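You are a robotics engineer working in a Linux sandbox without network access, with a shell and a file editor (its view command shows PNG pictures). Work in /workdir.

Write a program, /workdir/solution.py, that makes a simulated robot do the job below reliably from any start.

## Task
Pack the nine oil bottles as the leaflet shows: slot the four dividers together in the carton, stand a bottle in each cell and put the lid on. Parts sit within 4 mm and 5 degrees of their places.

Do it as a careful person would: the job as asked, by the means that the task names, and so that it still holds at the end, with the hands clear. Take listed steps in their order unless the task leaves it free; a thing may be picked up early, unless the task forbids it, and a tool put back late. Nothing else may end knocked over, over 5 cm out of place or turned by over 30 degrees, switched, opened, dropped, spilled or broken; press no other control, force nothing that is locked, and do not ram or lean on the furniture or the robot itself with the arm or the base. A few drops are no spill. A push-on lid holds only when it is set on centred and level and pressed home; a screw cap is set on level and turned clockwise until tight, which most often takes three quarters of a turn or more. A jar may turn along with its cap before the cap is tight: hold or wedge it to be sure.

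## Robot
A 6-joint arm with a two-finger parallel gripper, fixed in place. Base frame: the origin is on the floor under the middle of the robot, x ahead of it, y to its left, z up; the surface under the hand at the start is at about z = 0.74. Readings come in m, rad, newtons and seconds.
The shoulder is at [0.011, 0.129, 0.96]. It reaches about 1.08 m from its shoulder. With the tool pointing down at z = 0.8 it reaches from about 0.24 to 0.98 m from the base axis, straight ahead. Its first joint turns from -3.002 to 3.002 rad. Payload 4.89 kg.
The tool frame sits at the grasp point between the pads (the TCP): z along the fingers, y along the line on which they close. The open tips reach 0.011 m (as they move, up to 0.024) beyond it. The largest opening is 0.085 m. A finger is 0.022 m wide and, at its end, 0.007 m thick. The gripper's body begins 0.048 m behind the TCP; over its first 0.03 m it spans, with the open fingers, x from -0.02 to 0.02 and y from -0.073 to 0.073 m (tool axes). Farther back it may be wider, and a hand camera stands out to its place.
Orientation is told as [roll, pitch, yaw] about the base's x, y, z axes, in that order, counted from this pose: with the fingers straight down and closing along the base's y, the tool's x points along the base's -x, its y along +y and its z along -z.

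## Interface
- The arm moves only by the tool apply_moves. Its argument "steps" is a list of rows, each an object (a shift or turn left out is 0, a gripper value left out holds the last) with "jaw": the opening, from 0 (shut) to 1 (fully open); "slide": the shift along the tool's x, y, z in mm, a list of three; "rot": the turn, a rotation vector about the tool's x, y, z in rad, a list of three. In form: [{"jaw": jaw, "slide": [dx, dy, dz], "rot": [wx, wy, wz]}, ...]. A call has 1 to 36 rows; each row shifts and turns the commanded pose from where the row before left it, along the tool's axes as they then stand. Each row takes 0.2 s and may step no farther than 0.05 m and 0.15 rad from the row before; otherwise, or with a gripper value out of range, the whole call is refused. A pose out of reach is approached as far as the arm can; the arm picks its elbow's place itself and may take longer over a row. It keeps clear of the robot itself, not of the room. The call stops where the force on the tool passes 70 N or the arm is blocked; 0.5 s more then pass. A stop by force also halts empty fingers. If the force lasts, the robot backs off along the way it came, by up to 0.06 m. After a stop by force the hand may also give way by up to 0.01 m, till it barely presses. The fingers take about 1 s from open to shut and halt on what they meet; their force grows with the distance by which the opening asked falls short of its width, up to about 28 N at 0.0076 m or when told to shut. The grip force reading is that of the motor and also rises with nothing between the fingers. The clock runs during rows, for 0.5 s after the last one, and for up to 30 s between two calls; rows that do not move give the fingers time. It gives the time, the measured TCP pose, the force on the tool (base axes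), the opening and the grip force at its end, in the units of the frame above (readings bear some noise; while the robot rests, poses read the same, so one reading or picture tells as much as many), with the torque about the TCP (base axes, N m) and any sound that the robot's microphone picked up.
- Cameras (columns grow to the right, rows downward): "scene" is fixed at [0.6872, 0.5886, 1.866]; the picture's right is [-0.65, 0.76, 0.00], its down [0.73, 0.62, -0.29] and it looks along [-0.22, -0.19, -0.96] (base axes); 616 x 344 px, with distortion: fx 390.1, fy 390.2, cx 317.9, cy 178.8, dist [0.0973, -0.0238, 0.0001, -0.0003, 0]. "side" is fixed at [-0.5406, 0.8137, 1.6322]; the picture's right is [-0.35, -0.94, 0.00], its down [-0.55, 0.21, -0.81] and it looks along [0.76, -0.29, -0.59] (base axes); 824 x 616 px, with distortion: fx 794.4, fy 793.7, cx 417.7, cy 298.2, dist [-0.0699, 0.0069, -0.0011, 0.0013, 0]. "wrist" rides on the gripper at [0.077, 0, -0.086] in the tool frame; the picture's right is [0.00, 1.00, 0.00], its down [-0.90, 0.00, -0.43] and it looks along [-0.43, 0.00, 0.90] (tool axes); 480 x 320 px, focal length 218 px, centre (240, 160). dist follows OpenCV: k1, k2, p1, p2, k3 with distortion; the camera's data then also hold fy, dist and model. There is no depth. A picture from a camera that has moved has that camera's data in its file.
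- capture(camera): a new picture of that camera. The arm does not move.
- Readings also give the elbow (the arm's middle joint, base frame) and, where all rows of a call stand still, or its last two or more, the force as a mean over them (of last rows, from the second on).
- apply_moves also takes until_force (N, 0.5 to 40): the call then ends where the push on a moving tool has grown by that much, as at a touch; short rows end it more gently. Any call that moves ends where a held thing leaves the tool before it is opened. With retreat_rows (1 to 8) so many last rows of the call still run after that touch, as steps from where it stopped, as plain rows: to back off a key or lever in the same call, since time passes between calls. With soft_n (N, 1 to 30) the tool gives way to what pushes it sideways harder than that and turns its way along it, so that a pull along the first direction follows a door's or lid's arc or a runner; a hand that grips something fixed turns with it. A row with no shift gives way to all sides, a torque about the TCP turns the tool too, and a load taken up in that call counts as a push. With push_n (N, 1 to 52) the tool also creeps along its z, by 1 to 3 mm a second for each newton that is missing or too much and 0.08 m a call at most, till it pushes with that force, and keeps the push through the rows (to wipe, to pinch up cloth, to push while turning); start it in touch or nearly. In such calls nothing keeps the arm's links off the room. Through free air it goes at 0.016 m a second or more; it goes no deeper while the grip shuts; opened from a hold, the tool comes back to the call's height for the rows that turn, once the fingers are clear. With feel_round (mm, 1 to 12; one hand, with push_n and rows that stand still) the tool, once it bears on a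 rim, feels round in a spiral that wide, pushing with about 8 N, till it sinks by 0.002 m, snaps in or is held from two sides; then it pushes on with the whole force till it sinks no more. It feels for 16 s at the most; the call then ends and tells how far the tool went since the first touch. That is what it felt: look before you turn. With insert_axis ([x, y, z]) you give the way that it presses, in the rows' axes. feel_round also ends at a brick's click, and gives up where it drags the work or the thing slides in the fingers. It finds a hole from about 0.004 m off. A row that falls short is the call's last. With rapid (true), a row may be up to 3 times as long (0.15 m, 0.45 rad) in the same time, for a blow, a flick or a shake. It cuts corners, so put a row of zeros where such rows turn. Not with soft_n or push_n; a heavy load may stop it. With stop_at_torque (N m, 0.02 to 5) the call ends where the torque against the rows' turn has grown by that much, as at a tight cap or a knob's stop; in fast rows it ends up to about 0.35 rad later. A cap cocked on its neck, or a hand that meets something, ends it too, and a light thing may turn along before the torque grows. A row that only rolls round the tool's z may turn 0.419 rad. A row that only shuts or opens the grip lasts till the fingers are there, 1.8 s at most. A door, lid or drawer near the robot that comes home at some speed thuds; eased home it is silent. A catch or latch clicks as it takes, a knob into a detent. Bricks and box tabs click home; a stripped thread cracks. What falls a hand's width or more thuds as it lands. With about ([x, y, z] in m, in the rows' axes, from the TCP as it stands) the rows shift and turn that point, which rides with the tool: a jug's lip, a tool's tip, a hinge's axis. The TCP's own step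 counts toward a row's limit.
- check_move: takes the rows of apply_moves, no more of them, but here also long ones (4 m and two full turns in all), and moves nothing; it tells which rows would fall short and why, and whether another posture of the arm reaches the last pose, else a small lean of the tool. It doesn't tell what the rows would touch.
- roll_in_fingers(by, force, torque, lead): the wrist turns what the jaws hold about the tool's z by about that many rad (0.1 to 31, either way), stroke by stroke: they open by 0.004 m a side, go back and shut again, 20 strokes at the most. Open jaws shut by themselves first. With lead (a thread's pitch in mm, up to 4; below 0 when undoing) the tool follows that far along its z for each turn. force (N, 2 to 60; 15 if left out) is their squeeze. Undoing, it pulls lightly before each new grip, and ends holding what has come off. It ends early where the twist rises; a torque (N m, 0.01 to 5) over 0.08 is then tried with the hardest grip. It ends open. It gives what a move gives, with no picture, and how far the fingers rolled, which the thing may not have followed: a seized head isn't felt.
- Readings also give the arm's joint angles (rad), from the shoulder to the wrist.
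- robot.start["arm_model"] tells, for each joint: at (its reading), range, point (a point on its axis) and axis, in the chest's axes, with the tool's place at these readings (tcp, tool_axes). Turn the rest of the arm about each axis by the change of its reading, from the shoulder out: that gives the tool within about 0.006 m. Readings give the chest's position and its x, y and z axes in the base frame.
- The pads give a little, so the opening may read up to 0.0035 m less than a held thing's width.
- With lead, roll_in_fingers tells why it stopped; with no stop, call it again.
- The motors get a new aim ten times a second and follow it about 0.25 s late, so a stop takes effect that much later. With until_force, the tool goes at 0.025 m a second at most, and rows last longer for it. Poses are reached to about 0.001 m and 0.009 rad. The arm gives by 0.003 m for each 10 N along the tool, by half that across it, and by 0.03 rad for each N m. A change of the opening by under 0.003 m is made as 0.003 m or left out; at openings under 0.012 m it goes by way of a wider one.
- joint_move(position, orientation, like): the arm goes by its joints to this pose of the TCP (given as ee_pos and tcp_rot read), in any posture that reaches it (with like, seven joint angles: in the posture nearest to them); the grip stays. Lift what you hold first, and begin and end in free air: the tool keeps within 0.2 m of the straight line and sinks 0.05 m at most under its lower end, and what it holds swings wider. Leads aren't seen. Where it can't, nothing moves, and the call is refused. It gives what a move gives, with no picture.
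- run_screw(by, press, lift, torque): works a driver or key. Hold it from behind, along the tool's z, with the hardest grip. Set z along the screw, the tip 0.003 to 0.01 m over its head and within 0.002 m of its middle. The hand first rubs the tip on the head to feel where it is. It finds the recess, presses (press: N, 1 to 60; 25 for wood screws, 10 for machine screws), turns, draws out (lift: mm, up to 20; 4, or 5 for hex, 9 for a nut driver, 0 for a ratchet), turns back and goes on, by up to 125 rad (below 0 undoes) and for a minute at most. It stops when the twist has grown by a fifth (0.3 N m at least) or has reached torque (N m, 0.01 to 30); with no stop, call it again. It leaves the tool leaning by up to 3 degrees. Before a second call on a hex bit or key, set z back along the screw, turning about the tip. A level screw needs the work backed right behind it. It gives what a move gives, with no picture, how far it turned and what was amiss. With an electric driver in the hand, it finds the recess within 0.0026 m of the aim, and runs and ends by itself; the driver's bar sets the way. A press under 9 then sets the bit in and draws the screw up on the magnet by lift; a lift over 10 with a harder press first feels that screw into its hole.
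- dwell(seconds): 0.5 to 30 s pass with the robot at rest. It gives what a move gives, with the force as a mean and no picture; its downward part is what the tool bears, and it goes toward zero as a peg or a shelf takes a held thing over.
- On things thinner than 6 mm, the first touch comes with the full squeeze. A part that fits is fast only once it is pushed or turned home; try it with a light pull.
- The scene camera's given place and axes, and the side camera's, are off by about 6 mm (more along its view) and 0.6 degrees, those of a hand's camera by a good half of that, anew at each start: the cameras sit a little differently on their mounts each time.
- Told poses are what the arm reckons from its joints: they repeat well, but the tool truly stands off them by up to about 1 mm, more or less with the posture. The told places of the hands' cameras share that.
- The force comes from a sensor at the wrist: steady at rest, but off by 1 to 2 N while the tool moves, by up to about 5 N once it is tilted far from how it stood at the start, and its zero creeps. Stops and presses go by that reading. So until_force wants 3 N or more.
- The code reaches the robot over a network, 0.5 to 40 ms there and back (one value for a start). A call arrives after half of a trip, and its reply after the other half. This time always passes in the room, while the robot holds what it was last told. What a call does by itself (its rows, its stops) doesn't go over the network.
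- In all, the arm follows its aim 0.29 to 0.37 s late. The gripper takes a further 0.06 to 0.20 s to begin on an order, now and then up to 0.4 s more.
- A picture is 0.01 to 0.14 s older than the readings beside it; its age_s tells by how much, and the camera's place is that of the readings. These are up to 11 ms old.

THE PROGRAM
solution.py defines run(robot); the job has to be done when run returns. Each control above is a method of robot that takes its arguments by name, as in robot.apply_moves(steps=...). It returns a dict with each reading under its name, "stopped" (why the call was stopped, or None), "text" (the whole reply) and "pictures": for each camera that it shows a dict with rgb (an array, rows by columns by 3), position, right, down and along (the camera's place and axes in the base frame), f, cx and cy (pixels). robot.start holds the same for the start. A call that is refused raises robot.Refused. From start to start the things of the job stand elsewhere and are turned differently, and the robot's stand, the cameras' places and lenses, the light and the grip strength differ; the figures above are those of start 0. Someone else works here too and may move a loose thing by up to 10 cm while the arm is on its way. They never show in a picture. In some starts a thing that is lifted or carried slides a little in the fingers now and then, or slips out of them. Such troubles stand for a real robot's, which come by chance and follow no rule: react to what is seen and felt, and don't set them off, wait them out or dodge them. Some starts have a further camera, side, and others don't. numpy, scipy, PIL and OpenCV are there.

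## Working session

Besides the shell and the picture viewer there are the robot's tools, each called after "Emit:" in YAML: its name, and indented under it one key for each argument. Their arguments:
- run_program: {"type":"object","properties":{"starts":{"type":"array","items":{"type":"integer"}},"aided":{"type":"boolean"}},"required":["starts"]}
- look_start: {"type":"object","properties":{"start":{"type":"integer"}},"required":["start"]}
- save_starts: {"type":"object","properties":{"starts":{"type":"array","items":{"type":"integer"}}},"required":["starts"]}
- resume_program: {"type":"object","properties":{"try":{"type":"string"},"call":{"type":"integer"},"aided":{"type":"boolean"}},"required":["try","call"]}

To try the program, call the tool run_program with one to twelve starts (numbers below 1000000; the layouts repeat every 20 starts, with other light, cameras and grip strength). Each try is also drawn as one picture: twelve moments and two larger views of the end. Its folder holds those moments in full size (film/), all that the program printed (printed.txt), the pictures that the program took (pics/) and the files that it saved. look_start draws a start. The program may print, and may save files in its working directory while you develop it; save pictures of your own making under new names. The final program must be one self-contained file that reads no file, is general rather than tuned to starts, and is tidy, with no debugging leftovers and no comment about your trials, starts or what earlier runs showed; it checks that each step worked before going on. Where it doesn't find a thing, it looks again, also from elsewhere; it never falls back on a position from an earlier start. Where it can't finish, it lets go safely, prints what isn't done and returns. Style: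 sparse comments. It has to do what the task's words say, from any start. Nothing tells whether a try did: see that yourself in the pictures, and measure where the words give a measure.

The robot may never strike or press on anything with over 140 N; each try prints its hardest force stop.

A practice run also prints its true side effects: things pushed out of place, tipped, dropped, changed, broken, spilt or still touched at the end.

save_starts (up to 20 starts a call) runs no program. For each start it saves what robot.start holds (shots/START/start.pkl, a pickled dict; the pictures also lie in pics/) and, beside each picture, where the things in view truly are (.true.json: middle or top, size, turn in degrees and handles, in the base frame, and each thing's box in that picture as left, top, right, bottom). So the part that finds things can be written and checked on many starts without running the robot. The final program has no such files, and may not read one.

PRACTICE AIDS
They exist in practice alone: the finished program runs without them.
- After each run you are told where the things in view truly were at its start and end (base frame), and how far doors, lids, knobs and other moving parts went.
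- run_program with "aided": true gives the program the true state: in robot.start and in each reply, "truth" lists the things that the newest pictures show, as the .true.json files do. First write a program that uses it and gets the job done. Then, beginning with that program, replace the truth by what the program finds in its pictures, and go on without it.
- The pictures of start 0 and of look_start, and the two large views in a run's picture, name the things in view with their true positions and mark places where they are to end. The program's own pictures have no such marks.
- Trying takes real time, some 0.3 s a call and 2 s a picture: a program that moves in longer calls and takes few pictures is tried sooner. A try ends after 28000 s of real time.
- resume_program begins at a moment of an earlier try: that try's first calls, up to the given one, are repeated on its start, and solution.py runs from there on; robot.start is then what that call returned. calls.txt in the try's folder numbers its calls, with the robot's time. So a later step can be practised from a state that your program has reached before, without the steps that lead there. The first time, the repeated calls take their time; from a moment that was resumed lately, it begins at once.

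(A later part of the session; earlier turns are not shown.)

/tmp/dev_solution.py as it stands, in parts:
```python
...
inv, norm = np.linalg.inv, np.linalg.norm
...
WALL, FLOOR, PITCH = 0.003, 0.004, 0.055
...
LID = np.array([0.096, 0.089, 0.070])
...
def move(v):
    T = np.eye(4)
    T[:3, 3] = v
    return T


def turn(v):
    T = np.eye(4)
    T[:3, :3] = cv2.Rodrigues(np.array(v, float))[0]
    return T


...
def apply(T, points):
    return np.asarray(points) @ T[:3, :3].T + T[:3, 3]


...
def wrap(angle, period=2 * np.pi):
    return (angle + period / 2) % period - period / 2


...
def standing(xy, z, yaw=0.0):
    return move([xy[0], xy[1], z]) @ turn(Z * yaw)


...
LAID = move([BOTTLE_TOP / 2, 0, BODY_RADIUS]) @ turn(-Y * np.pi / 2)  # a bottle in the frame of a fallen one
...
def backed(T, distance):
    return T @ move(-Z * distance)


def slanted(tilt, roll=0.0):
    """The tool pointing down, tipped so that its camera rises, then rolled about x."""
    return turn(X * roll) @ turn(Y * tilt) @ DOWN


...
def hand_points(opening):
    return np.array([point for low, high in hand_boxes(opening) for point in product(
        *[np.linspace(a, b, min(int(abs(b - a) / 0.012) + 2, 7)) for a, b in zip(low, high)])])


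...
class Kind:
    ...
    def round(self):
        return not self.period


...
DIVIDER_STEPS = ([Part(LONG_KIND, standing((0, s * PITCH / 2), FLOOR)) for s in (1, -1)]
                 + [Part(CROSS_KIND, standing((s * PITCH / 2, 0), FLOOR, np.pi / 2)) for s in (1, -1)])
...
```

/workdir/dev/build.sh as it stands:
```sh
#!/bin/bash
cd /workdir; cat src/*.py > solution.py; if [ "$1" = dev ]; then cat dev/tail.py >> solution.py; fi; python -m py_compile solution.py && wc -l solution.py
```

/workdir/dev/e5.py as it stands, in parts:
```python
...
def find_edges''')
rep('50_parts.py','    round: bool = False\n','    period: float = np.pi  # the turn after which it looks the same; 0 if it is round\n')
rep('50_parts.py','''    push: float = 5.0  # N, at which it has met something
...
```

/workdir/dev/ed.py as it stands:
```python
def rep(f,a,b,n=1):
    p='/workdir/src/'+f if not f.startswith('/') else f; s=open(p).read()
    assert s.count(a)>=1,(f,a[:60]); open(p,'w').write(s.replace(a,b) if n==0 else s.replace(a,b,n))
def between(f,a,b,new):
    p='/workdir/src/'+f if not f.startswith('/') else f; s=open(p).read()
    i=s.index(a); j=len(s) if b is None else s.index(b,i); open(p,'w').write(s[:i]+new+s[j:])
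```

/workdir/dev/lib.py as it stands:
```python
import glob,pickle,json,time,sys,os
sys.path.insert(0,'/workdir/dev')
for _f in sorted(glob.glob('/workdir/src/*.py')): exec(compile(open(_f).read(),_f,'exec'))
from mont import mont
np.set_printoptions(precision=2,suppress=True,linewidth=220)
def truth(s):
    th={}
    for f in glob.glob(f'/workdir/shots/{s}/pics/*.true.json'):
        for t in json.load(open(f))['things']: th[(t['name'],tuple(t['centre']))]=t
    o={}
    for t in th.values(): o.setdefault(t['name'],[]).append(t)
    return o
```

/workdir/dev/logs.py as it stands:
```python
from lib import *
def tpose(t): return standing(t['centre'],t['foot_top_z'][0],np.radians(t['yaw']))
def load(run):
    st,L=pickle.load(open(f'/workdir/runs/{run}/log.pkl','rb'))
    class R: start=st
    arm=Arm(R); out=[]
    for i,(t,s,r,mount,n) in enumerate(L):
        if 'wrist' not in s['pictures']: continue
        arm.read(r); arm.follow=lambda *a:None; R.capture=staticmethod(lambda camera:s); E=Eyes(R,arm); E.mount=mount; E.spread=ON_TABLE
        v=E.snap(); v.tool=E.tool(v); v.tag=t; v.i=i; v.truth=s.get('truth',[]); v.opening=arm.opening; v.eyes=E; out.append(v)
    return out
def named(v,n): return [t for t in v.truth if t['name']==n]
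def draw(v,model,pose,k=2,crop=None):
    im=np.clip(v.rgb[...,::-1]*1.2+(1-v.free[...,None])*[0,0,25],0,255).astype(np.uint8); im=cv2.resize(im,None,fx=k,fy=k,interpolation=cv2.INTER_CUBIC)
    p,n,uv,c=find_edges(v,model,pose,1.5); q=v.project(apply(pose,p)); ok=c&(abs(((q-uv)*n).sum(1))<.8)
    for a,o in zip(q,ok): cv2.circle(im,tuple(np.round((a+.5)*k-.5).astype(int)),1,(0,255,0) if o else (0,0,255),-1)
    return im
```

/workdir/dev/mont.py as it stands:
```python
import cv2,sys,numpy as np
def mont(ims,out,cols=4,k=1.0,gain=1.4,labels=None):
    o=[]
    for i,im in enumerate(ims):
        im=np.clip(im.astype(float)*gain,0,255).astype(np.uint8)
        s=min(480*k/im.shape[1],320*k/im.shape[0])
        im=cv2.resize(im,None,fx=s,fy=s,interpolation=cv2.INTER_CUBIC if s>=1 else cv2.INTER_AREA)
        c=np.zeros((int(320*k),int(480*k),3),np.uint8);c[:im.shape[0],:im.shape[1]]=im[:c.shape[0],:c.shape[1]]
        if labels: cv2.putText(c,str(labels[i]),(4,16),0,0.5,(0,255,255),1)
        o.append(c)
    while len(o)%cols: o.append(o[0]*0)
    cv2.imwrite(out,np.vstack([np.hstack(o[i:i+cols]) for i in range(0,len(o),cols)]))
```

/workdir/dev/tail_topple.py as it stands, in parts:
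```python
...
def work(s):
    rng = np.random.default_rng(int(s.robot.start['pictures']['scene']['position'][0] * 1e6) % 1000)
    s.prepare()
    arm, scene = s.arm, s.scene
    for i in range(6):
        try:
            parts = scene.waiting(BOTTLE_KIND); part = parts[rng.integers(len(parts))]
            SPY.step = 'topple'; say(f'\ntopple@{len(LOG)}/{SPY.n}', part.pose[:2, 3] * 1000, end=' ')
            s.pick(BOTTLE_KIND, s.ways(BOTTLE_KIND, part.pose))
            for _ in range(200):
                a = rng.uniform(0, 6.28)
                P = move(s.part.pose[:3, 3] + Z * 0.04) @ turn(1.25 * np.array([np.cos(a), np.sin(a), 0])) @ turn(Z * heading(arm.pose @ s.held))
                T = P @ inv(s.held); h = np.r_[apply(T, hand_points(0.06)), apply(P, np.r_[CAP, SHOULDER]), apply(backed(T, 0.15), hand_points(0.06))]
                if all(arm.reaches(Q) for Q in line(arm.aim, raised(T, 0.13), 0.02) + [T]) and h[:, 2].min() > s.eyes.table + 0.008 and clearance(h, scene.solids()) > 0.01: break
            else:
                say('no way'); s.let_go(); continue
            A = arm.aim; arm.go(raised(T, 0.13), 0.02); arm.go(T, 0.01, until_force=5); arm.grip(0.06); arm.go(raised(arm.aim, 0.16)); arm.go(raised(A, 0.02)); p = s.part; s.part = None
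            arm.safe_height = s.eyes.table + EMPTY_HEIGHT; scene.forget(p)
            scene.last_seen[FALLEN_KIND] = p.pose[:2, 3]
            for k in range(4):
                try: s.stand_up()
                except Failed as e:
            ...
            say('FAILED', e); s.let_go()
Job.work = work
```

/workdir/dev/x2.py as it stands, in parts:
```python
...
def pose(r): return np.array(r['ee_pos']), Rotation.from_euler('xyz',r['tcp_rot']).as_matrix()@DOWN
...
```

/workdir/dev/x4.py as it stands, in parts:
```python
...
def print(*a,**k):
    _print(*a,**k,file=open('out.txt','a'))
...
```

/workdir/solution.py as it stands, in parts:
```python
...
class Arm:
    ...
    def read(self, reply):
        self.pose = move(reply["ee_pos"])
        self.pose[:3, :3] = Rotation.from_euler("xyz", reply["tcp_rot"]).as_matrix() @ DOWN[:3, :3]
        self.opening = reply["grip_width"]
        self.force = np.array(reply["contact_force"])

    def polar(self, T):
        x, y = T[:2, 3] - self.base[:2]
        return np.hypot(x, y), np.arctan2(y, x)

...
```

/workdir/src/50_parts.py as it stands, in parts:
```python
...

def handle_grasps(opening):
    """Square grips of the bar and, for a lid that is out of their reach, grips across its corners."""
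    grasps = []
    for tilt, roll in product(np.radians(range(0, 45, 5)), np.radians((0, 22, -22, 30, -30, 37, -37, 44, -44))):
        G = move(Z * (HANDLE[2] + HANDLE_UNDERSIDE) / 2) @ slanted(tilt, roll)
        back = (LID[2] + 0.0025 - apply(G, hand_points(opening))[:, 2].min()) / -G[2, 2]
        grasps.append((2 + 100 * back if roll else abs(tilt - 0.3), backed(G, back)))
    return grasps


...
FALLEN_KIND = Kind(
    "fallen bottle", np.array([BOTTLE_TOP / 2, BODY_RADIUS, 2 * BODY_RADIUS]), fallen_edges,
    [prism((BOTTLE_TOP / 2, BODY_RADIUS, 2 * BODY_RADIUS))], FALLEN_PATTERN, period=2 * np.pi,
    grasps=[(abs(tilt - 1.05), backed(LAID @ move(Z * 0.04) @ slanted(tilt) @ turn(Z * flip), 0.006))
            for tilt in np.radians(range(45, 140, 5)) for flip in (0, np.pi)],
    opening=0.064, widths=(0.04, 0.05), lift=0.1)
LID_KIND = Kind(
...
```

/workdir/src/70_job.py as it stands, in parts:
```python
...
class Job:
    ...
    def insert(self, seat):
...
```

Emit:
run_program:
  starts: [75,76,80,84]
  aided: true

```text
start 75: the program ran to its end; ended at 422 s after 260 calls; force stops 0; side effects: none; picture: runs/026_start75/film.png
truly, at the start (base frame, m): bottle carton middle [0.626, 0.428, 0.776], turned -44.0 degrees; long divider middle [0.731, 0.104, 0.778], turned -50.0 degrees; cross divider middle [0.784, 0.147, 0.778], turned -50.0 degrees; long divider middle [0.758, 0.126, 0.778], turned -50.0 degrees; cross divider middle [0.81, 0.169, 0.778], turned -50.0 degrees; oil bottle middle [0.563, 0.585, 0.794], turned -100.0 degrees; oil bottle middle [0.381, 0.519, 0.794], turned 3.0 degrees; oil bottle middle [0.407, 0.642, 0.794], turned 37.0 degrees; oil bottle middle [0.317, 0.632, 0.794], turned -149.0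 degrees; oil bottle middle [0.593, 0.787, 0.794], turned 152.0 degrees; oil bottle middle [0.483, 0.543, 0.794], turned 12.0 degrees; oil bottle middle [0.591, 0.258, 0.794], turned -178.0 degrees; oil bottle middle [0.442, 0.464, 0.794], turned 177.0 degrees; oil bottle middle [0.807, 0.441, 0.794], turned 161.0 degrees; carton lid middle [1.035, 0.302, 0.789], turned -38.0 degrees
truly, at the end (base frame, m): bottle carton middle [0.626, 0.428, 0.776], turned -44.0 degrees; long divider middle [0.732, 0.105, 0.778], turned -48.0 degrees; cross divider middle [0.784, 0.15, 0.778], turned -48.0 degrees; long divider middle [0.759, 0.126, 0.778], turned -48.0 degrees; cross divider middle [0.81, 0.171, 0.778], turned -48.0 degrees; oil bottle middle [0.563, 0.585, 0.794], turned -100.0 degrees; oil bottle middle [0.381, 0.519, 0.794], turned 3.0 degrees; oil bottle middle [0.407, 0.642, 0.794], turned 37.0 degrees; oil bottle middle [0.317, 0.632, 0.794], turned -149.0 degrees; oil bottle middle [0.593, 0.787, 0.794], turned 152.0 degrees; oil bottle middle [0.483, 0.543, 0.794], turned 12.0 degrees; oil bottle middle [0.591, 0.258, 0.794], turned -178.0 degrees; oil bottle middle [0.442, 0.464, 0.794], turned 177.0 degrees; oil bottle middle [0.807, 0.441, 0.794], turned 161.0 degrees; carton lid middle [1.035, 0.302, 0.789], turned -38.0 degrees; divider stand middle [0.771, 0.138, 0.752], turned -48.0 degrees
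Done: the dividers and the nine bottles are in the carton, and the lid is on.

start 76: the program ran to its end; ended at 389 s after 260 calls; force stops 0; side effects: none; picture: runs/026_start76/film.png
truly, at the start (base frame, m): bottle carton middle [0.604, 0.398, 0.776], turned -49.0 degrees; long divider middle [0.624, 0.151, 0.778], turned -58.0 degrees; cross divider middle [0.681, 0.188, 0.778], turned -58.0 degrees; long divider middle [0.653, 0.17, 0.778], turned -58.0 degrees; cross divider middle [0.71, 0.206, 0.778], turned -58.0 degrees; oil bottle middle [0.392, 0.351, 0.794], turned 85.0 degrees; oil bottle middle [0.183, 0.606, 0.794], turned -143.0 degrees; oil bottle middle [0.386, 0.592, 0.794], turned 11.0 degrees; oil bottle middle [0.506, 0.798, 0.794], turned -80.0 degrees; oil bottle middle [0.484, 0.702, 0.794], turned 56.0 degrees; oil bottle middle [0.316, 0.449, 0.794], turned -18.0 degrees; oil bottle middle [0.2, 0.716, 0.794], turned 123.0 degrees; oil bottle middle [0.485, 0.488, 0.794], turned -124.0 degrees; oil bottle middle [0.53, 0.552, 0.794], turned 109.0 degrees; carton lid middle [0.924, 0.312, 0.789], turned -1.0 degrees
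truly, at the end (base frame, m): bottle carton middle [0.604, 0.398, 0.776], turned -49.0 degrees; long divider middle [0.624, 0.153, 0.778], turned -57.0 degrees; cross divider middle [0.682, 0.188, 0.778], turned -57.0 degrees; long divider middle [0.653, 0.17, 0.778], turned -57.0 degrees; cross divider middle [0.71, 0.207, 0.778], turned -57.0 degrees; oil bottle middle [0.392, 0.351, 0.794], turned 85.0 degrees; oil bottle middle [0.183, 0.606, 0.794], turned -143.0 degrees; oil bottle middle [0.386, 0.592, 0.794], turned 11.0 degrees; oil bottle middle [0.506, 0.798, 0.794], turned -80.0 degrees; oil bottle middle [0.484, 0.702, 0.794], turned 56.0 degrees; oil bottle middle [0.316, 0.449, 0.794], turned -18.0 degrees; oil bottle middle [0.2, 0.716, 0.794], turned 123.0 degrees; oil bottle middle [0.485, 0.488, 0.794], turned -124.0 degrees; oil bottle middle [0.53, 0.552, 0.794], turned 109.0 degrees; carton lid middle [0.924, 0.312, 0.789], turned -1.0 degrees; divider stand middle [0.668, 0.179, 0.752], turned -57.0 degrees
Done: the dividers and the nine bottles are in the carton, and the lid is on.

start 80: the program ran to its end; ended at 444 s after 261 calls; force stops 0; side effects: none; picture: runs/026_start80/film.png
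truly, at the start (base frame, m): bottle carton middle [0.568, 0.452, 0.776], turned -47.0 degrees; long divider middle [0.637, 0.113, 0.778], turned -47.0 degrees; cross divider middle [0.687, 0.159, 0.778], turned -47.0 degrees; long divider middle [0.662, 0.136, 0.778], turned -47.0 degrees; cross divider middle [0.712, 0.182, 0.778], turned -47.0 degrees; oil bottle middle [0.356, 0.802, 0.794], turned -64.0 degrees; oil bottle middle [0.44, 0.517, 0.794], turned 123.0 degrees; oil bottle middle [0.449, 0.615, 0.794], turned -64.0 degrees; oil bottle middle [0.513, 0.277, 0.794], turned -100.0 degrees; oil bottle middle [0.177, 0.616, 0.794], turned -22.0 degrees; oil bottle middle [0.326, 0.483, 0.794], turned -82.0 degrees; oil bottle middle [0.468, 0.37, 0.794], turned -135.0 degrees; oil bottle middle [0.296, 0.614, 0.794], turned -86.0 degrees; oil bottle middle [0.576, 0.666, 0.794], turned -141.0 degrees; carton lid middle [0.822, 0.319, 0.789], turned -65.0 degrees; divider stand middle [0.675, 0.148, 0.752], turned -47.0 degrees
truly, at the end (base frame, m): bottle carton middle [0.568, 0.452, 0.776], turned -47.0 degrees; long divider middle [0.639, 0.114, 0.778], turned -48.0 degrees; cross divider middle [0.689, 0.159, 0.778], turned -48.0 degrees; long divider middle [0.663, 0.137, 0.778], turned -48.0 degrees; cross divider middle [0.713, 0.183, 0.778], turned -48.0 degrees; oil bottle middle [0.356, 0.802, 0.794], turned -64.0 degrees; oil bottle middle [0.44, 0.517, 0.794], turned 123.0 degrees; oil bottle middle [0.449, 0.615, 0.794], turned -64.0 degrees; oil bottle middle [0.513, 0.277, 0.794], turned -100.0 degrees; oil bottle middle [0.177, 0.616, 0.794], turned -22.0 degrees; oil bottle middle [0.326, 0.483, 0.794], turned -82.0 degrees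; oil bottle middle [0.468, 0.37, 0.794], turned -135.0 degrees; oil bottle middle [0.296, 0.614, 0.794], turned -86.0 degrees; oil bottle middle [0.576, 0.666, 0.794], turned -141.0 degrees; carton lid middle [0.822, 0.319, 0.789], turned -65.0 degrees; divider stand middle [0.676, 0.148, 0.752], turned -48.0 degrees
Done: the dividers and the nine bottles are in the carton, and the lid is on.

start 84: the program ran to its end; ended at 441 s after 261 calls; force stops 0; side effects: none; picture: runs/026_start84/film.png
truly, at the start (base frame, m): bottle carton middle [0.765, 0.328, 0.776], turned -44.0 degrees; long divider middle [0.871, 0.02, 0.778], turned -16.0 degrees; cross divider middle [0.89, 0.085, 0.778], turned -16.0 degrees; long divider middle [0.88, 0.053, 0.778], turned -16.0 degrees; cross divider middle [0.899, 0.118, 0.778], turned -16.0 degrees; oil bottle middle [0.484, 0.432, 0.794], turned -3.0 degrees; oil bottle middle [0.653, 0.622, 0.794], turned -146.0 degrees; oil bottle middle [0.523, 0.52, 0.794], turned -119.0 degrees; oil bottle middle [0.861, 0.458, 0.794], turned 153.0 degrees; oil bottle middle [0.704, 0.46, 0.794], turned -139.0 degrees; oil bottle middle [0.571, 0.278, 0.794], turned -26.0 degrees; oil bottle middle [0.613, 0.547, 0.794], turned -92.0 degrees; oil bottle middle [0.769, 0.512, 0.794], turned 135.0 degrees; oil bottle middle [0.459, 0.593, 0.794], turned 140.0 degrees; carton lid middle [1.077, 0.249, 0.789], turned 73.0 degrees
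truly, at the end (base frame, m): bottle carton middle [0.765, 0.328, 0.776], turned -44.0 degrees; long divider middle [0.873, 0.026, 0.778], turned -17.0 degrees; cross divider middle [0.891, 0.094, 0.778], turned -17.0 degrees; long divider middle [0.882, 0.06, 0.778], turned -17.0 degrees; cross divider middle [0.902, 0.124, 0.778], turned -17.0 degrees; oil bottle middle [0.484, 0.432, 0.794], turned -3.0 degrees; oil bottle middle [0.653, 0.622, 0.794], turned -146.0 degrees; oil bottle middle [0.523, 0.52, 0.794], turned -119.0 degrees; oil bottle middle [0.861, 0.458, 0.794], turned 153.0 degrees; oil bottle middle [0.704, 0.46, 0.794], turned -139.0 degrees; oil bottle middle [0.571, 0.278, 0.794], turned -26.0 degrees; oil bottle middle [0.613, 0.547, 0.794], turned -92.0 degrees; oil bottle middle [0.769, 0.512, 0.794], turned 135.0 degrees; oil bottle middle [0.459, 0.593, 0.794], turned 140.0 degrees; carton lid middle [1.077, 0.249, 0.789], turned 73.0 degrees; divider stand middle [0.887, 0.076, 0.752], turned -17.0 degrees
Done: the dividers and the nine bottles are in the carton, and the lid is on.
```

```bash
cd /workdir && for d in runs/026_*; do echo $d; grep -a -o -E "drop@[0-9/]* .*" $d/out.txt | sed -E 's/(drop@[0-9/]*) .* (h [0-9]+)/\1 \2/' | cut -c1-200; done
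```

```text
runs/026_start75
drop@10/33 c0.1/5 lo1.00[0 0 1] lo0.89[0 0 1] H[-1  0  0]   <call 47 STOP None [0.7313, 0.1048, 0.9162] 0.0201 ['heard: thud'] >
drop@14/50 stand1.01 stand1.09 survey {'bo': 9, 'li': 1, 'lo': 2, 'cr': 2} c0.1/5 cr0.83[0 0 1] cr0.98[ 0 -1  1] H[0 0 1]   <call 70 STOP None [0.7841, 0.1479, 0.9087] 0.0201 ['heard: thud'] >
drop@20/73 h 95 [(1, 0.778), (0, 0.778), (0, 0.778), (0, 0.778)] 
drop@26/97 h 86 [(0, 0.778), (1, 0.778), (0, 0.778), (0, 0.778)] 
drop@32/121 stand1.04 stand1.08 survey {'bo': 9, 'li': 1, 'lo': 2, 'cr': 2} c0.1/5 lo0.90[0 0 1] lo0.93[0 0 1] H[0 0 0]   <call 141 STOP None [0.7332, 0.1039, 0.9214] 0.0201 ['heard: thud'] >
drop@38/144 h 124 [(0, 0.778), (0, 0.778), (0, 0.778), (0, 0.778)] 
drop@44/167 stand1.02 stand1.15 survey {'bo': 9, 'li': 1, 'lo': 2, 'cr': 2} c0.1/5 lo0.98[0 0 1] lo0.86[0 0 1] H[ 1 -1  1]   <call 187 STOP None [0.7329, 0.1044, 0.9034] 0.0201 ['heard: thud'] >
drop@50/190 stand0.95 stand1.05 survey {'bo': 9, 'li': 1, 'lo': 2, 'cr': 2} c0.1/5 cr0.98[ 0 -1  1] cr0.98[ 0 -1  1] H[0 0 0]   <call 210 STOP None [0.7829, 0.1502, 0.9177] 0.0201 ['heard: thud'] >
drop@56/213 stand0.99 stand1.04 survey {'bo': 9, 'li': 1, 'lo': 2, 'cr': 2} c0.1/5 lo0.98[0 0 1] lo0.89[ 0 -1  1] H[0 0 7]t1   <call 233 STOP None [0.7328, 0.1047, 0.9059] 0.0201 ['heard: thud'] >
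drop@62/236 stand0.96 stand1.04 survey {'bo': 9, 'li': 1, 'lo': 2, 'cr': 2} c0.1/5 cr0.81[0 0 1] cr0.80[0 0 1] H[0 0 6]   <call 257 STOP None [0.7836, 0.1499, 0.9089] 0.0201 ['heard: thud'] >
runs/026_start76
drop@11/36 c0.1/5 lo0.95[-1  0  1] lo0.93[-1  0  1] H[0 0 0]   <call 50 STOP None [0.624, 0.1522, 0.8943] 0.0199 ['heard: thud'] >
drop@15/53 h 71 [(0, 0.778), (0, 0.778), (0, 0.778), (0, 0.778)] 
drop@21/76 stand0.99 stand1.09 survey {'bo': 9, 'li': 1, 'lo': 2, 'cr': 2} c0.1/5 lo1.00[-1  0  1] lo0.92[-1  0  1] H[-1  0  0]   <call 96 STOP None [0.6238, 0.1527, 0.903] 0.0199 ['heard: thud'] >
drop@27/99 stand0.99 stand1.02 survey {'bo': 9, 'li': 1, 'lo': 2, 'cr': 2} c0.1/5 cr1.00[-1  0  1] cr1.00[-1 -1  1] H[-1  0  1]   <call 119 STOP None [0.6809, 0.1888, 0.9196] 0.0199 ['heard: thud'] >
drop@33/122 h 75 [(1, 0.778), (0, 0.778), (0, 0.778), (0, 0.778)] 
drop@39/145 stand0.93 stand1.08 survey {'bo': 9, 'li': 1, 'lo': 2, 'cr': 2} c0.1/5 cr1.00[0 0 1] cr1.00[0 0 1] H[ 0 -1  0]   <call 165 STOP None [0.6805, 0.189, 0.9327] 0.0199 ['heard: thud'] >
drop@45/168 stand0.98 stand1.01 survey {'bo': 9, 'li': 1, 'lo': 2, 'cr': 2} c0.1/5 lo0.80[-1  0  1] lo0.94[-1  0  1] H[-1 -1  1]   <call 188 STOP None [0.6228, 0.1536, 0.9067] 0.0199 ['heard: thud'] >
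drop@51/191 h 109 [(0, 0.778), (0, 0.778), (0, 0.778), (0, 0.778)] 
drop@57/214 stand0.97 stand1.01 survey {'bo': 9, 'li': 1, 'lo': 2, 'cr': 2} c0.1/5 lo1.00[-1 -1  1] lo0.92[-1 -1  1] H[-1 -1  0]   <call 234 STOP None [0.6229, 0.1541, 0.9028] 0.0199 ['heard: thud'] >
drop@63/237 stand1.01 stand1.05 survey {'bo': 9, 'li': 1, 'lo': 2, 'cr': 2} c0.1/5 cr1.00[0 0 1] cr1.00[0 0 1] H[-1  0  1]   <call 257 STOP None [0.6817, 0.1883, 0.9368] 0.0199 ['heard: thud'] >
runs/026_start80
drop@10/33 c0.1/5 lo1.00[0 0 0] lo0.90[ 0 -1  0] H[0 0 0]   <call 48 STOP None [0.6373, 0.1137, 0.9258] 0.0199 ['heard: thud'] >
drop@14/51 stand0.71 stand1.06 survey {'bo': 9, 'li': 1, 'lo': 2, 'cr': 2} c0.1/5 cr1.00[ 0 -1  0] cr1.00[ 0 -1  0] H[0 0 1]   <call 72 STOP None [0.6874, 0.16, 0.9105] 0.0199 ['heard: thud'] >
drop@20/75 h 89 [(0, 0.778), (0, 0.778), (0, 0.778), (0, 0.778)] 
drop@26/98 h 73 [(0, 0.778), (1, 0.778), (0, 0.778), (0, 0.778)] 
drop@32/121 stand0.96 stand1.01 survey {'bo': 9, 'li': 1, 'lo': 2, 'cr': 2} c0.1/5 lo1.00[-1  0  0] lo0.94[-1  0  0] H[ 0 -1  0]   <call 141 STOP None [0.6384, 0.1123, 0.9347] 0.0199 ['heard: thud'] >
drop@38/144 stand0.94 stand1.06 survey {'bo': 9, 'li': 1, 'lo': 2, 'cr': 2} c0.1/5 cr1.00[0 0 0] cr1.00[0 0 0] H[ 0 -1  0]   <call 164 STOP None [0.6875, 0.1597, 0.9106] 0.0199 ['heard: thud'] >
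drop@44/167 h 121 [(1, 0.778), (0, 0.778), (0, 0.778), (0, 0.778)] 
drop@50/190 h 129 [(0, 0.778), (0, 0.778), (0, 0.778), (0, 0.778)] 
drop@56/213 stand0.97 stand1.05 survey {'bo': 9, 'li': 1, 'lo': 2, 'cr': 2} c0.1/5 lo0.80[1 0 0] lo0.92[1 0 0] H[0 1 0]   <call 234 STOP None [0.6383, 0.1138, 0.917] 0.0199 ['heard: thud'] >
drop@62/237 h 82 [(0, 0.778), (0, 0.778), (0, 0.778), (0, 0.778)] 
runs/026_start84
drop@10/33 c0.1/5 lo0.90[-1  0  0] lo0.83[-1 -1  1] H[-1  0  0]   <call 47 STOP None [0.8706, 0.0196, 0.8848] 0.02 ['heard: thud'] >
drop@14/50 stand0.94 stand1.10 survey {'bo': 9, 'li': 1, 'lo': 2, 'cr': 2} c0.1/5 cr0.71[-1  0  1] cr0.69[-1  0  1] H[0 0 0]   <call 70 STOP None [0.8891, 0.0851, 0.9114] 0.02 ['heard: thud'] >
drop@20/73 stand1.03 stand1.04 survey {'bo': 9, 'li': 1, 'lo': 2, 'cr': 2} c0.1/5 lo0.80[-1  0  1] lo0.88[-1 -1  1] H[-1  0  0]   <call 93 STOP None [0.8707, 0.0182, 0.9358] 0.02 ['heard: thud'] >
drop@26/96 stand1.00 stand1.06 survey {'bo': 9, 'li': 1, 'lo': 2, 'cr': 2} c0.1/5 cr0.91[-1 -1  1] cr0.69[-1 -1  1] H[0 0 0]   <call 116 STOP None [0.8879, 0.0849, 0.8976] 0.02 ['heard: thud'] >
drop@32/119 h 92 [(0, 0.778), (1, 0.778), (0, 0.778), (0, 0.778)] 
drop@38/142 h 80 [(0, 0.778), (0, 0.778), (0, 0.778), (0, 0.778)] 
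drop@44/165 stand1.06 stand1.10 survey {'bo': 9, 'li': 1, 'lo': 2, 'cr': 2} c0.1/5 lo0.90[ 0 -1  0] lo0.75[ 0 -1  0] H[-1  0  0]   <call 185 STOP None [0.8698, 0.0183, 0.8995] 0.02 ['heard: thud'] >
drop@50/188 h 93 [(3, 0.778), (0, 0.778), (0, 0.778), (0, 0.778)] 
drop@56/211 stand1.00 stand0.96 survey {'bo': 9, 'li': 1, 'lo': 2, 'cr': 2} c0.1/5 lo0.74[ 4 -4 -1]t3 lo0.54[ 4 -3 -1]t3 H[4 0 0]   <call 233 STOP None [0.8687, 0.0232, 0.9255] 0.02 ['heard: thud'] >
drop@62/236 stand0.88 stand0.97 survey {'bo': 9, 'li': 1, 'lo': 2, 'cr': 2} c0.1/5 cr0.81[-1  2  1]t3 cr0.81[-1  1  1]t3 H[0 0 1]   <call 258 STOP None [0.8893, 0.0917, 0.9105] 0.02 ['heard: thud'] >
```

```bash
cd /workdir/dev && cat t23.py && cat > acc.py <<'E'
from logs import *
import re
for d in sorted(sum([glob.glob(f'/workdir/runs/{a}_*') for a in sys.argv[1:]],[])):
    st,L=pickle.load(open(d+'/log.pkl','rb'))
    T=[s['truth'] for t,s,*_ in L if 'take_stock' in t and s.get('truth')][-1]
    c=[t for t in T if t['name']=='bottle carton'][0]
    dv=[t for t in T if t['name'] in('long divider','cross divider')]
    yaw=np.radians(c['yaw']+np.mean([wrap(t['yaw']-c['yaw'],90) for t in dv]+[0,0,0,0]))
    C=inv(standing(c['centre'],0,yaw))
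    b=[apply(C,t['centre'])[:2] for t in T if t['name']=='oil bottle']
    e=[norm(p-np.round(p/PITCH)*PITCH)*1000 for p in b]
    de=[min(norm(apply(C,t['centre'])[:2]-s.pose[:2,3]) for s in DIVIDER_STEPS)*1000 for t in dv]
    print(os.path.basename(d),len(b),'bottle max %.1f'%max(e),'div max %.1f'%max(de),'tilt',max(t['tilt'] for t in T))
E
python acc.py 021 017
```

```text
from lib import *
rng=np.random.default_rng(1); res=Counter(); T=[]
for s in range(20):
    st=pickle.load(open(f'/workdir/shots/{s}/start.pkl','rb')); th=truth(s)
    class R: start=st
    J=Job(R); sc=J.scene; tp=lambda t:standing(t['centre'],TABLE,np.radians(t['yaw']))
    sc.carton=tp(th['bottle carton'][0]); sc.packed=DIVIDER_STEPS+BOTTLE_STEPS[:8]; sc.spots=[tp(t) for t in th['oil bottle']]; lid=Part(LID_KIND,tp(th['carton lid'][0]))
    for k in range(12):
        b=sc.spots[rng.integers(len(sc.spots))]; a=rng.uniform(0,6.28)
        P=standing(b[:2,3]+.07*np.array([np.cos(a),np.sin(a)]),TABLE,rng.uniform(0,6.28)); sc.loose=[lid]
        body=apply(P@LAID,np.r_[ring(.023,0),ring(.023,.05),CAP]); gap=clearance(body,sc.solids())
        if gap<0 or (np.abs((inv(sc.carton)@P)[:2,3])<CARTON[:2]).all(): continue
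        sc.loose=[lid,Part(FALLEN_KIND,P)]
        out=[]
        def pick(kind,targets):
            part,plan=J.choose(kind,targets); out.append(plan); raise KeyError
        J.pick=pick; t0=time.time()
        try: J.stand_up()
        except KeyError: p=out[0]; r='up' if lean(p.target)>1 else 'lay'; res[r]+=1; T.append((p.cost,time.time()-t0))
        except Failed: res['none']+=1; print(s,'r%.2f gap%.0f cap%.0f'%(J.arm.polar(P)[0],gap*1000,np.degrees(wrap(heading(P)+np.pi-J.arm.polar(P)[1]))),end='; ')
print(res,np.percentile(T,[50,90,100],axis=0))
017_start72 9 bottle max 2.0 div max 1.9 tilt 1
017_start73 9 bottle max 1.5 div max 0.9 tilt 0
021_start75 9 bottle max 2.8 div max 1.3 tilt 0
021_start76 9 bottle max 2.2 div max 1.1 tilt 1
021_start77 9 bottle max 1.4 div max 0.8 tilt 1
021_start78 9 bottle max 2.0 div max 0.7 tilt 1
021_start79 9 bottle max 2.2 div max 1.4 tilt 0
021_start80 9 bottle max 1.0 div max 1.1 tilt 0
021_start81 9 bottle max 2.5 div max 1.3 tilt 0
021_start82 9 bottle max 1.5 div max 1.2 tilt 0
021_start83 9 bottle max 1.5 div max 0.8 tilt 1
021_start84 9 bottle max 1.8 div max 1.2 tilt 0
021_start85 9 bottle max 1.7 div max 1.4 tilt 0
021_start86 9 bottle max 2.4 div max 1.5 tilt 0
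```

```bash
cd /workdir && python - <<'E'
import sys; sys.path.insert(0,'dev')
from ed import rep, between
rep('50_parts.py', '''def handle_grasps(opening):''', '''def setback(grasp, height, opening):
    """How far a grasp must be drawn back for the hand to stay above a height."""
    return (height - apply(grasp, hand_points(opening))[:, 2].min()) / -grasp[2, 2]


def fallen_grasps(opening):
    """Grips of the body from above; the more they lean along it, the easier it is to stand up."""
    grasps = []
    for tilt, roll, flip in product(np.radians(range(45, 140, 5)), (0, 0.35, -0.35), (0, np.pi)):
        G = LAID @ standing((0, 0), 0.04, roll) @ slanted(tilt) @ turn(Z * flip)
        back = max(setback(G, 0.002, opening), 0.006)
        if back < 0.017:
            grasps.append((abs(tilt - 1.05) + 3 * abs(roll), backed(G, back)))
    return grasps


def handle_grasps(opening):''')
rep('50_parts.py', '''        back = (LID[2] + 0.0025 - apply(G, hand_points(opening))[:, 2].min()) / -G[2, 2]
''', '''        back = setback(G, LID[2] + 0.0025, opening)
''')
rep('50_parts.py', '''    grasps=[(abs(tilt - 1.05), backed(LAID @ move(Z * 0.04) @ slanted(tilt) @ turn(Z * flip), 0.006))
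            for tilt in np.radians(range(45, 140, 5)) for flip in (0, np.pi)],
    opening=0.064,''', '''    grasps=fallen_grasps(0.064), opening=0.064,''')
E
cd dev && python - <<'E'
from lib import *
for c,G in FALLEN_KIND.grasps[::2]:
    if abs(G[2,2])>0: print('%.2f'%c, np.round(G[:3,3]*1000,1), np.round(G[:3,2],2), 'low %.1f'%(1000*apply(G,hand_points(0.046))[:,2].min())) if c>1 and G[1,2]>0 else None
E
python t23.py
```

```text
1.23 [ 3.2 -4.4 35.1] [ 0.64  0.26 -0.72] low 2.3
1.14 [ 4.8 -4.5 35.3] [ 0.57  0.28 -0.77] low 2.1
1.05 [ 6.4 -4.5 35.3] [ 0.5   0.3  -0.81] low 2.0
1.13 [ 7.9 -4.5 35.2] [ 0.42  0.31 -0.85] low 1.8
1.22 [ 9.4 -4.4 34.9] [ 0.34  0.32 -0.88] low 1.7
1.31 [10.7 -4.2 34.5] [ 0.26  0.33 -0.91] low 1.6
1.40 [11.9 -4.  33.9] [ 0.17  0.34 -0.93] low 1.5
1.48 [13.  -3.7 33.2] [ 0.09  0.34 -0.94] low 1.5
1.57 [14.  -3.4 32.4] [ 0.    0.34 -0.94] low 1.5
1.66 [15.  -3.7 33.2] [-0.09  0.34 -0.94] low 1.5
1.75 [16.1 -4.  33.9] [-0.17  0.34 -0.93] low 1.5
1.83 [17.3 -4.2 34.5] [-0.26  0.33 -0.91] low 1.6
1.92 [18.6 -4.4 34.9] [-0.34  0.32 -0.88] low 1.7
2.01 [20.1 -4.5 35.2] [-0.42  0.31 -0.85] low 1.8
2.09 [21.6 -4.5 35.3] [-0.5   0.3  -0.81] low 2.0
2.18 [23.2 -4.5 35.3] [-0.57  0.28 -0.77] low 2.1
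2.27 [24.8 -4.4 35.1] [-0.64  0.26 -0.72] low 2.3
2 r0.93 gap28 cap103; 3 r0.83 gap3 cap3; 4 r0.65 gap3 cap-137; 8 r0.83 gap0 cap-89; 18 r0.75 gap16 cap175; Counter({'up': 204, 'lay': 7, 'none': 5}) [[0.27 0.07]
 [1.85 0.66]
 [6.61 2.92]]
```

```bash
cd /workdir && python - <<'E'
import sys; sys.path.insert(0,'dev')
from ed import rep
T='/workdir/dev/tail_topple.py'
s=open(T).read().replace('1.25 * np.array','0.95 * np.array').replace("part = parts[rng.integers(len(parts))]","parts = [p for p in parts if arm.polar(p.pose)[0] > 0.62]; part = parts[rng.integers(len(parts))]").replace("Z * 0.04)","Z * 0.024)")
s=s.replace("Job.work = work","Job.work = work\nFALLEN_KIND.grasps = [(c, G) for c, G in FALLEN_KIND.grasps if abs(G[1, 2]) > 0.1]")
s=s.replace("h[:, 2].min() > s.eyes.table + 0.008","h[:, 2].min() > s.eyes.table + 0.02")
open(T,'w').write(s)
E
dev/build.sh dev && cat dev/tail_topple.py >> solution.py
```

```text
1460 solution.py
```

Emit:
run_program:
  starts: [82,79]
  aided: true

```text
start 82: the program crashed; ended at 872 s after 394 calls; force stops 0; side effects: none; picture: runs/027_start82/film.png
truly, at the start (base frame, m): bottle carton middle [0.745, 0.424, 0.776], turned -44.0 degrees; long divider middle [0.813, 0.089, 0.778], turned -37.0 degrees; cross divider middle [0.854, 0.144, 0.778], turned -37.0 degrees; long divider middle [0.833, 0.116, 0.778], turned -37.0 degrees; cross divider middle [0.874, 0.171, 0.778], turned -37.0 degrees; oil bottle middle [0.783, 0.605, 0.794], turned -15.0 degrees; oil bottle middle [0.658, 0.612, 0.794], turned -80.0 degrees; oil bottle middle [0.651, 0.304, 0.794], turned -113.0 degrees; oil bottle middle [0.491, 0.491, 0.794], turned -12.0 degrees; oil bottle middle [0.621, 0.851, 0.794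], turned -38.0 degrees; oil bottle middle [0.504, 0.646, 0.794], turned 41.0 degrees; oil bottle middle [0.449, 0.569, 0.794], turned 89.0 degrees; oil bottle middle [0.577, 0.451, 0.794], turned 21.0 degrees; oil bottle middle [0.562, 0.351, 0.794], turned -157.0 degrees; carton lid middle [0.99, 0.311, 0.789], turned -32.0 degrees
truly, at the end (base frame, m): bottle carton middle [0.745, 0.424, 0.776], turned -44.0 degrees; long divider middle [0.813, 0.089, 0.778], turned -37.0 degrees; cross divider middle [0.854, 0.144, 0.778], turned -37.0 degrees; long divider middle [0.833, 0.116, 0.778], turned -37.0 degrees; cross divider middle [0.874, 0.171, 0.778], turned -37.0 degrees; oil bottle middle [0.783, 0.605, 0.794], turned -15.0 degrees; oil bottle middle [0.658, 0.612, 0.794], turned -80.0 degrees; oil bottle middle [0.605, 0.266, 0.762], turned -54.0 degrees; oil bottle middle [0.491, 0.491, 0.794], turned -12.0 degrees; oil bottle middle [0.55, 0.841, 0.762], turned -88.0 degrees; oil bottle middle [0.509, 0.645, 0.794], turned 42.0 degrees; oil bottle middle [0.395, 0.54, 0.763], turned -85.0 degrees; oil bottle middle [0.577, 0.451, 0.794], turned 21.0 degrees; oil bottle middle [0.562, 0.351, 0.794], turned -157.0 degrees; carton lid middle [0.99, 0.311, 0.789], turned -32.0 degrees
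Traceback (most recent call last):
  File "solution.py", line 1458, in run
    try: _run(SPY)
         ~~~~^^^^^
  File "solution.py", line 1379, in run
    job.work()
    ~~~~~~~~^^
  File "solution.py", line 1483, in work
    try: s.stand_up()
         ~~~~~~~~~~^^
  File "solution.py", line 1445, in su
    def su(s): SPY.step = 'up'; say(f'\nup@{len(LOG)}/{SPY.n}', end=' '); return _su(s)
                                                                                 ~~~^^^
  File "solution.py", line 1251, in stand_up
    target = self.pick(FALLEN_KIND, targets)
  File "solution.py", line 1146, in pick
    part, plan = self.approach(kind, targets)
                 ~~~~~~~~~~~~~^^^^^^^^^^^^^^^
  File "solution.py", line 1107, in approach
    part, plan = self.choose(kind, targets)
                 ~~~~~~~~~~~^^^^^^^^^^^^^^^
  File "solution.py", line 1414, in g
    try: r = f(s, *a, **k)
             ~^^^^^^^^^^^^
  File "solution.py", line 1046, in choose
    parts = ([part for part in scene.waiting(kind) if apart(part.pose, targets[0][1]) < 0.02]
                                                                       ~~~~~~~^^^
IndexError: list index out of range

start 79: the program ran to its end; ended at 447 s after 224 calls; force stops 0; side effects: none; picture: runs/027_start79/film.png
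truly, at the start (base frame, m): bottle carton middle [0.808, 0.503, 0.776], turned -70.0 degrees; long divider middle [0.837, 0.136, 0.778], turned -42.0 degrees; cross divider middle [0.882, 0.187, 0.778], turned -42.0 degrees; long divider middle [0.859, 0.161, 0.778], turned -42.0 degrees; cross divider middle [0.904, 0.212, 0.778], turned -42.0 degrees; oil bottle middle [0.567, 0.538, 0.794], turned -87.0 degrees; oil bottle middle [0.478, 0.572, 0.794], turned -87.0 degrees; oil bottle middle [0.614, 0.796, 0.794], turned -20.0 degrees; oil bottle middle [0.592, 0.708, 0.794], turned -15.0 degrees; oil bottle middle [0.611, 0.438, 0.794], turned -107.0 degrees; oil bottle middle [0.753, 0.693, 0.794], turned 109.0 degrees; oil bottle middle [0.639, 0.335, 0.794], turned 111.0 degrees; oil bottle middle [0.382, 0.666, 0.794], turned -100.0 degrees; oil bottle middle [0.641, 0.624, 0.794], turned 12.0 degrees; carton lid middle [1.016, 0.324, 0.789], turned -40.0 degrees
truly, at the end (base frame, m): bottle carton middle [0.808, 0.503, 0.776], turned -70.0 degrees; long divider middle [0.837, 0.136, 0.778], turned -42.0 degrees; cross divider middle [0.882, 0.187, 0.778], turned -42.0 degrees; long divider middle [0.859, 0.161, 0.778], turned -42.0 degrees; cross divider middle [0.904, 0.212, 0.778], turned -42.0 degrees; oil bottle middle [0.523, 0.597, 0.763], turned -154.0 degrees; oil bottle middle [0.478, 0.571, 0.794], turned -87.0 degrees; oil bottle middle [0.611, 0.804, 0.794], turned -152.0 degrees; oil bottle middle [0.592, 0.709, 0.794], turned -15.0 degrees; oil bottle middle [0.611, 0.438, 0.794], turned -107.0 degrees; oil bottle middle [0.753, 0.693, 0.794], turned 109.0 degrees; oil bottle middle [0.639, 0.336, 0.794], turned -78.0 degrees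; oil bottle middle [0.344, 0.715, 0.763], turned 40.0 degrees; oil bottle middle [0.585, 0.665, 0.763], turned 54.0 degrees; carton lid middle [1.016, 0.324, 0.789], turned -40.0 degrees
Done: the dividers and the nine bottles are in the carton, and the lid is on.
```

```bash
cd /workdir && for d in runs/027_*; do echo $d; sed -e "s/survey {[^}]*'fa'[^}]*}/SF/g; s/survey {[^}]*}/S/g" $d/out.txt | sed -E 's/^(topple@[^]]*\]).*H/\1 H/' | cut -c1-300; done
```

```text
runs/027_start79
cal0.94 [ 1.1 -0.8 -3.7] [-1.6 -0.5  0.3] 0.7393 stand1.01 stand1.11 S 
topple@10/33 [382.3 665.5] H0.79[0 0 0] 
up@13/51 SF c1.9/36 fa0.76[ 0 -1 -1]t90 fa0.82[-1  0  0]t90 bottles 8 9 tilts [] 
topple@18/77 [568.1 537.2] H0.82[ 1  0 -1] 
up@21/95 SF FAILED no grip takes the fallen bottle to its place 22

topple@22/98 [639.9 334. ] H0.85[-1 -1  0] 
up@25/116 SF c1.9/36 fa0.87[0 0 0]t91 fa0.77[0 0 0]t91 bottles 7 8 tilts [90] 
topple@30/143 [613.9 795.7] H0.64[ 0  0 -1] 
up@33/161 FAILED no grip takes the fallen bottle to its place 33

topple@33/161 [641.1 623.9] H0.97[ 0 -1  0] 
up@36/179 SF c2.9/36 fa0.65[ 0  0 -1]t90 fa0.82[-1 -1  0]t90   <call 199 STOP stopped in row 13: the arm was blocked (forearm on something outside); the commanded pose is now the measured one [0.6008, 0.7967, 0.7933] 0.0452 [] >
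bottles 6 7 tilts [90, 90] 
topple@41/206 [381.5 663.5] H0.80[0 0 0] 
up@44/224 FAILED no grip takes the fallen bottle to its place 44

end 447.3 cpu 13
runs/027_start82
cal0.80 [ 0.1 -1.9 -1.5] [-4.4 -0.2 -1.8] 0.7400 stand0.96 stand1.01 S 
topple@9/30 [449.1 568. ] H0.86d[ 0  0 -5][0 0 0] 
up@12/48 SF c1.9/36 fa0.71[1 1 0]t90 fa0.81[0 0 1]t90 bottles 8 9 tilts [] 
topple@17/76 [620.9 851.7] H0.97[ 0  0 -1] 
up@20/94 SF c1.9/36 fa0.70[-1  1  0]t90 fa0.78[-1  1  1]t90   <call 113 STOP stopped in row 6: the arm was blocked (forearm on something outside); the commanded pose is now the measured one [0.6119, 0.8485, 0.8871] 0.0451 [] >
FAILED the spot for the fallen bottle is taken 24

up@24/121 c2.5/36 fa0.01! SF c2.4/36 fa0.74[0 0 1]t90 fa0.81[-1  0  1]t90 FAILED the spot for the fallen bottle is taken 32

up@32/160 SF c2.3/36 fa0.80[1 1 0]t90 fa0.77[0 0 1]t90 FAILED the spot for the fallen bottle is taken 36

up@36/186 SF c2.2/36 fa0.73[0 0 1]t90 fa0.74[0 0 1]t90 FAILED the spot for the fallen bottle is taken 40

topple@40/210 [650.8 304.3] H1.00d[ 1  0 -3][0 0 1] 
up@43/228 SF c2.1/44 fa0.61[0 0 0]t90 fa0.56[ 0 -1  1]t90 FAILED the spot for the fallen bottle is taken 47

up@47/254 SF c2.0/36 fa0.70[0 0 0]t90 fa0.58[0 1 0]t90   <call 268 STOP stopped in row 8: the held thing left the tool; the commanded pose is now the measured one [0.6063, 0.2649, 0.8212] 0.0115 [] >
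FAILED the fallen bottle slipped out of the fingers 50

up@50/271 SF c2.0/36 fa0.55[1 1 0]t90 fa0.58[0 0 0]t90 FAILED the spot for the fallen bottle is taken 54

up@54/299 SF c2.4/36 fa0.66[0 1 0]t90 fa0.62[0 1 0]t90 FAILED the spot for the fallen bottle is taken 58

topple@58/325 [450.7 564.8] H0.89[0 0 1] 
up@61/343 SF c3.0/44 fa0.86[0 1 0]t90 fa0.68[0 1 0]t90 FAILED the spot for the fallen bottle is taken 65

up@65/367 SF c6.8/40 fa0.72[2 1 1]t90 fa0.64[1 1 1]t90 FAILED the spot for the fallen bottle is taken 69

up@69/391 SF 
end 872.0 cpu 33
```

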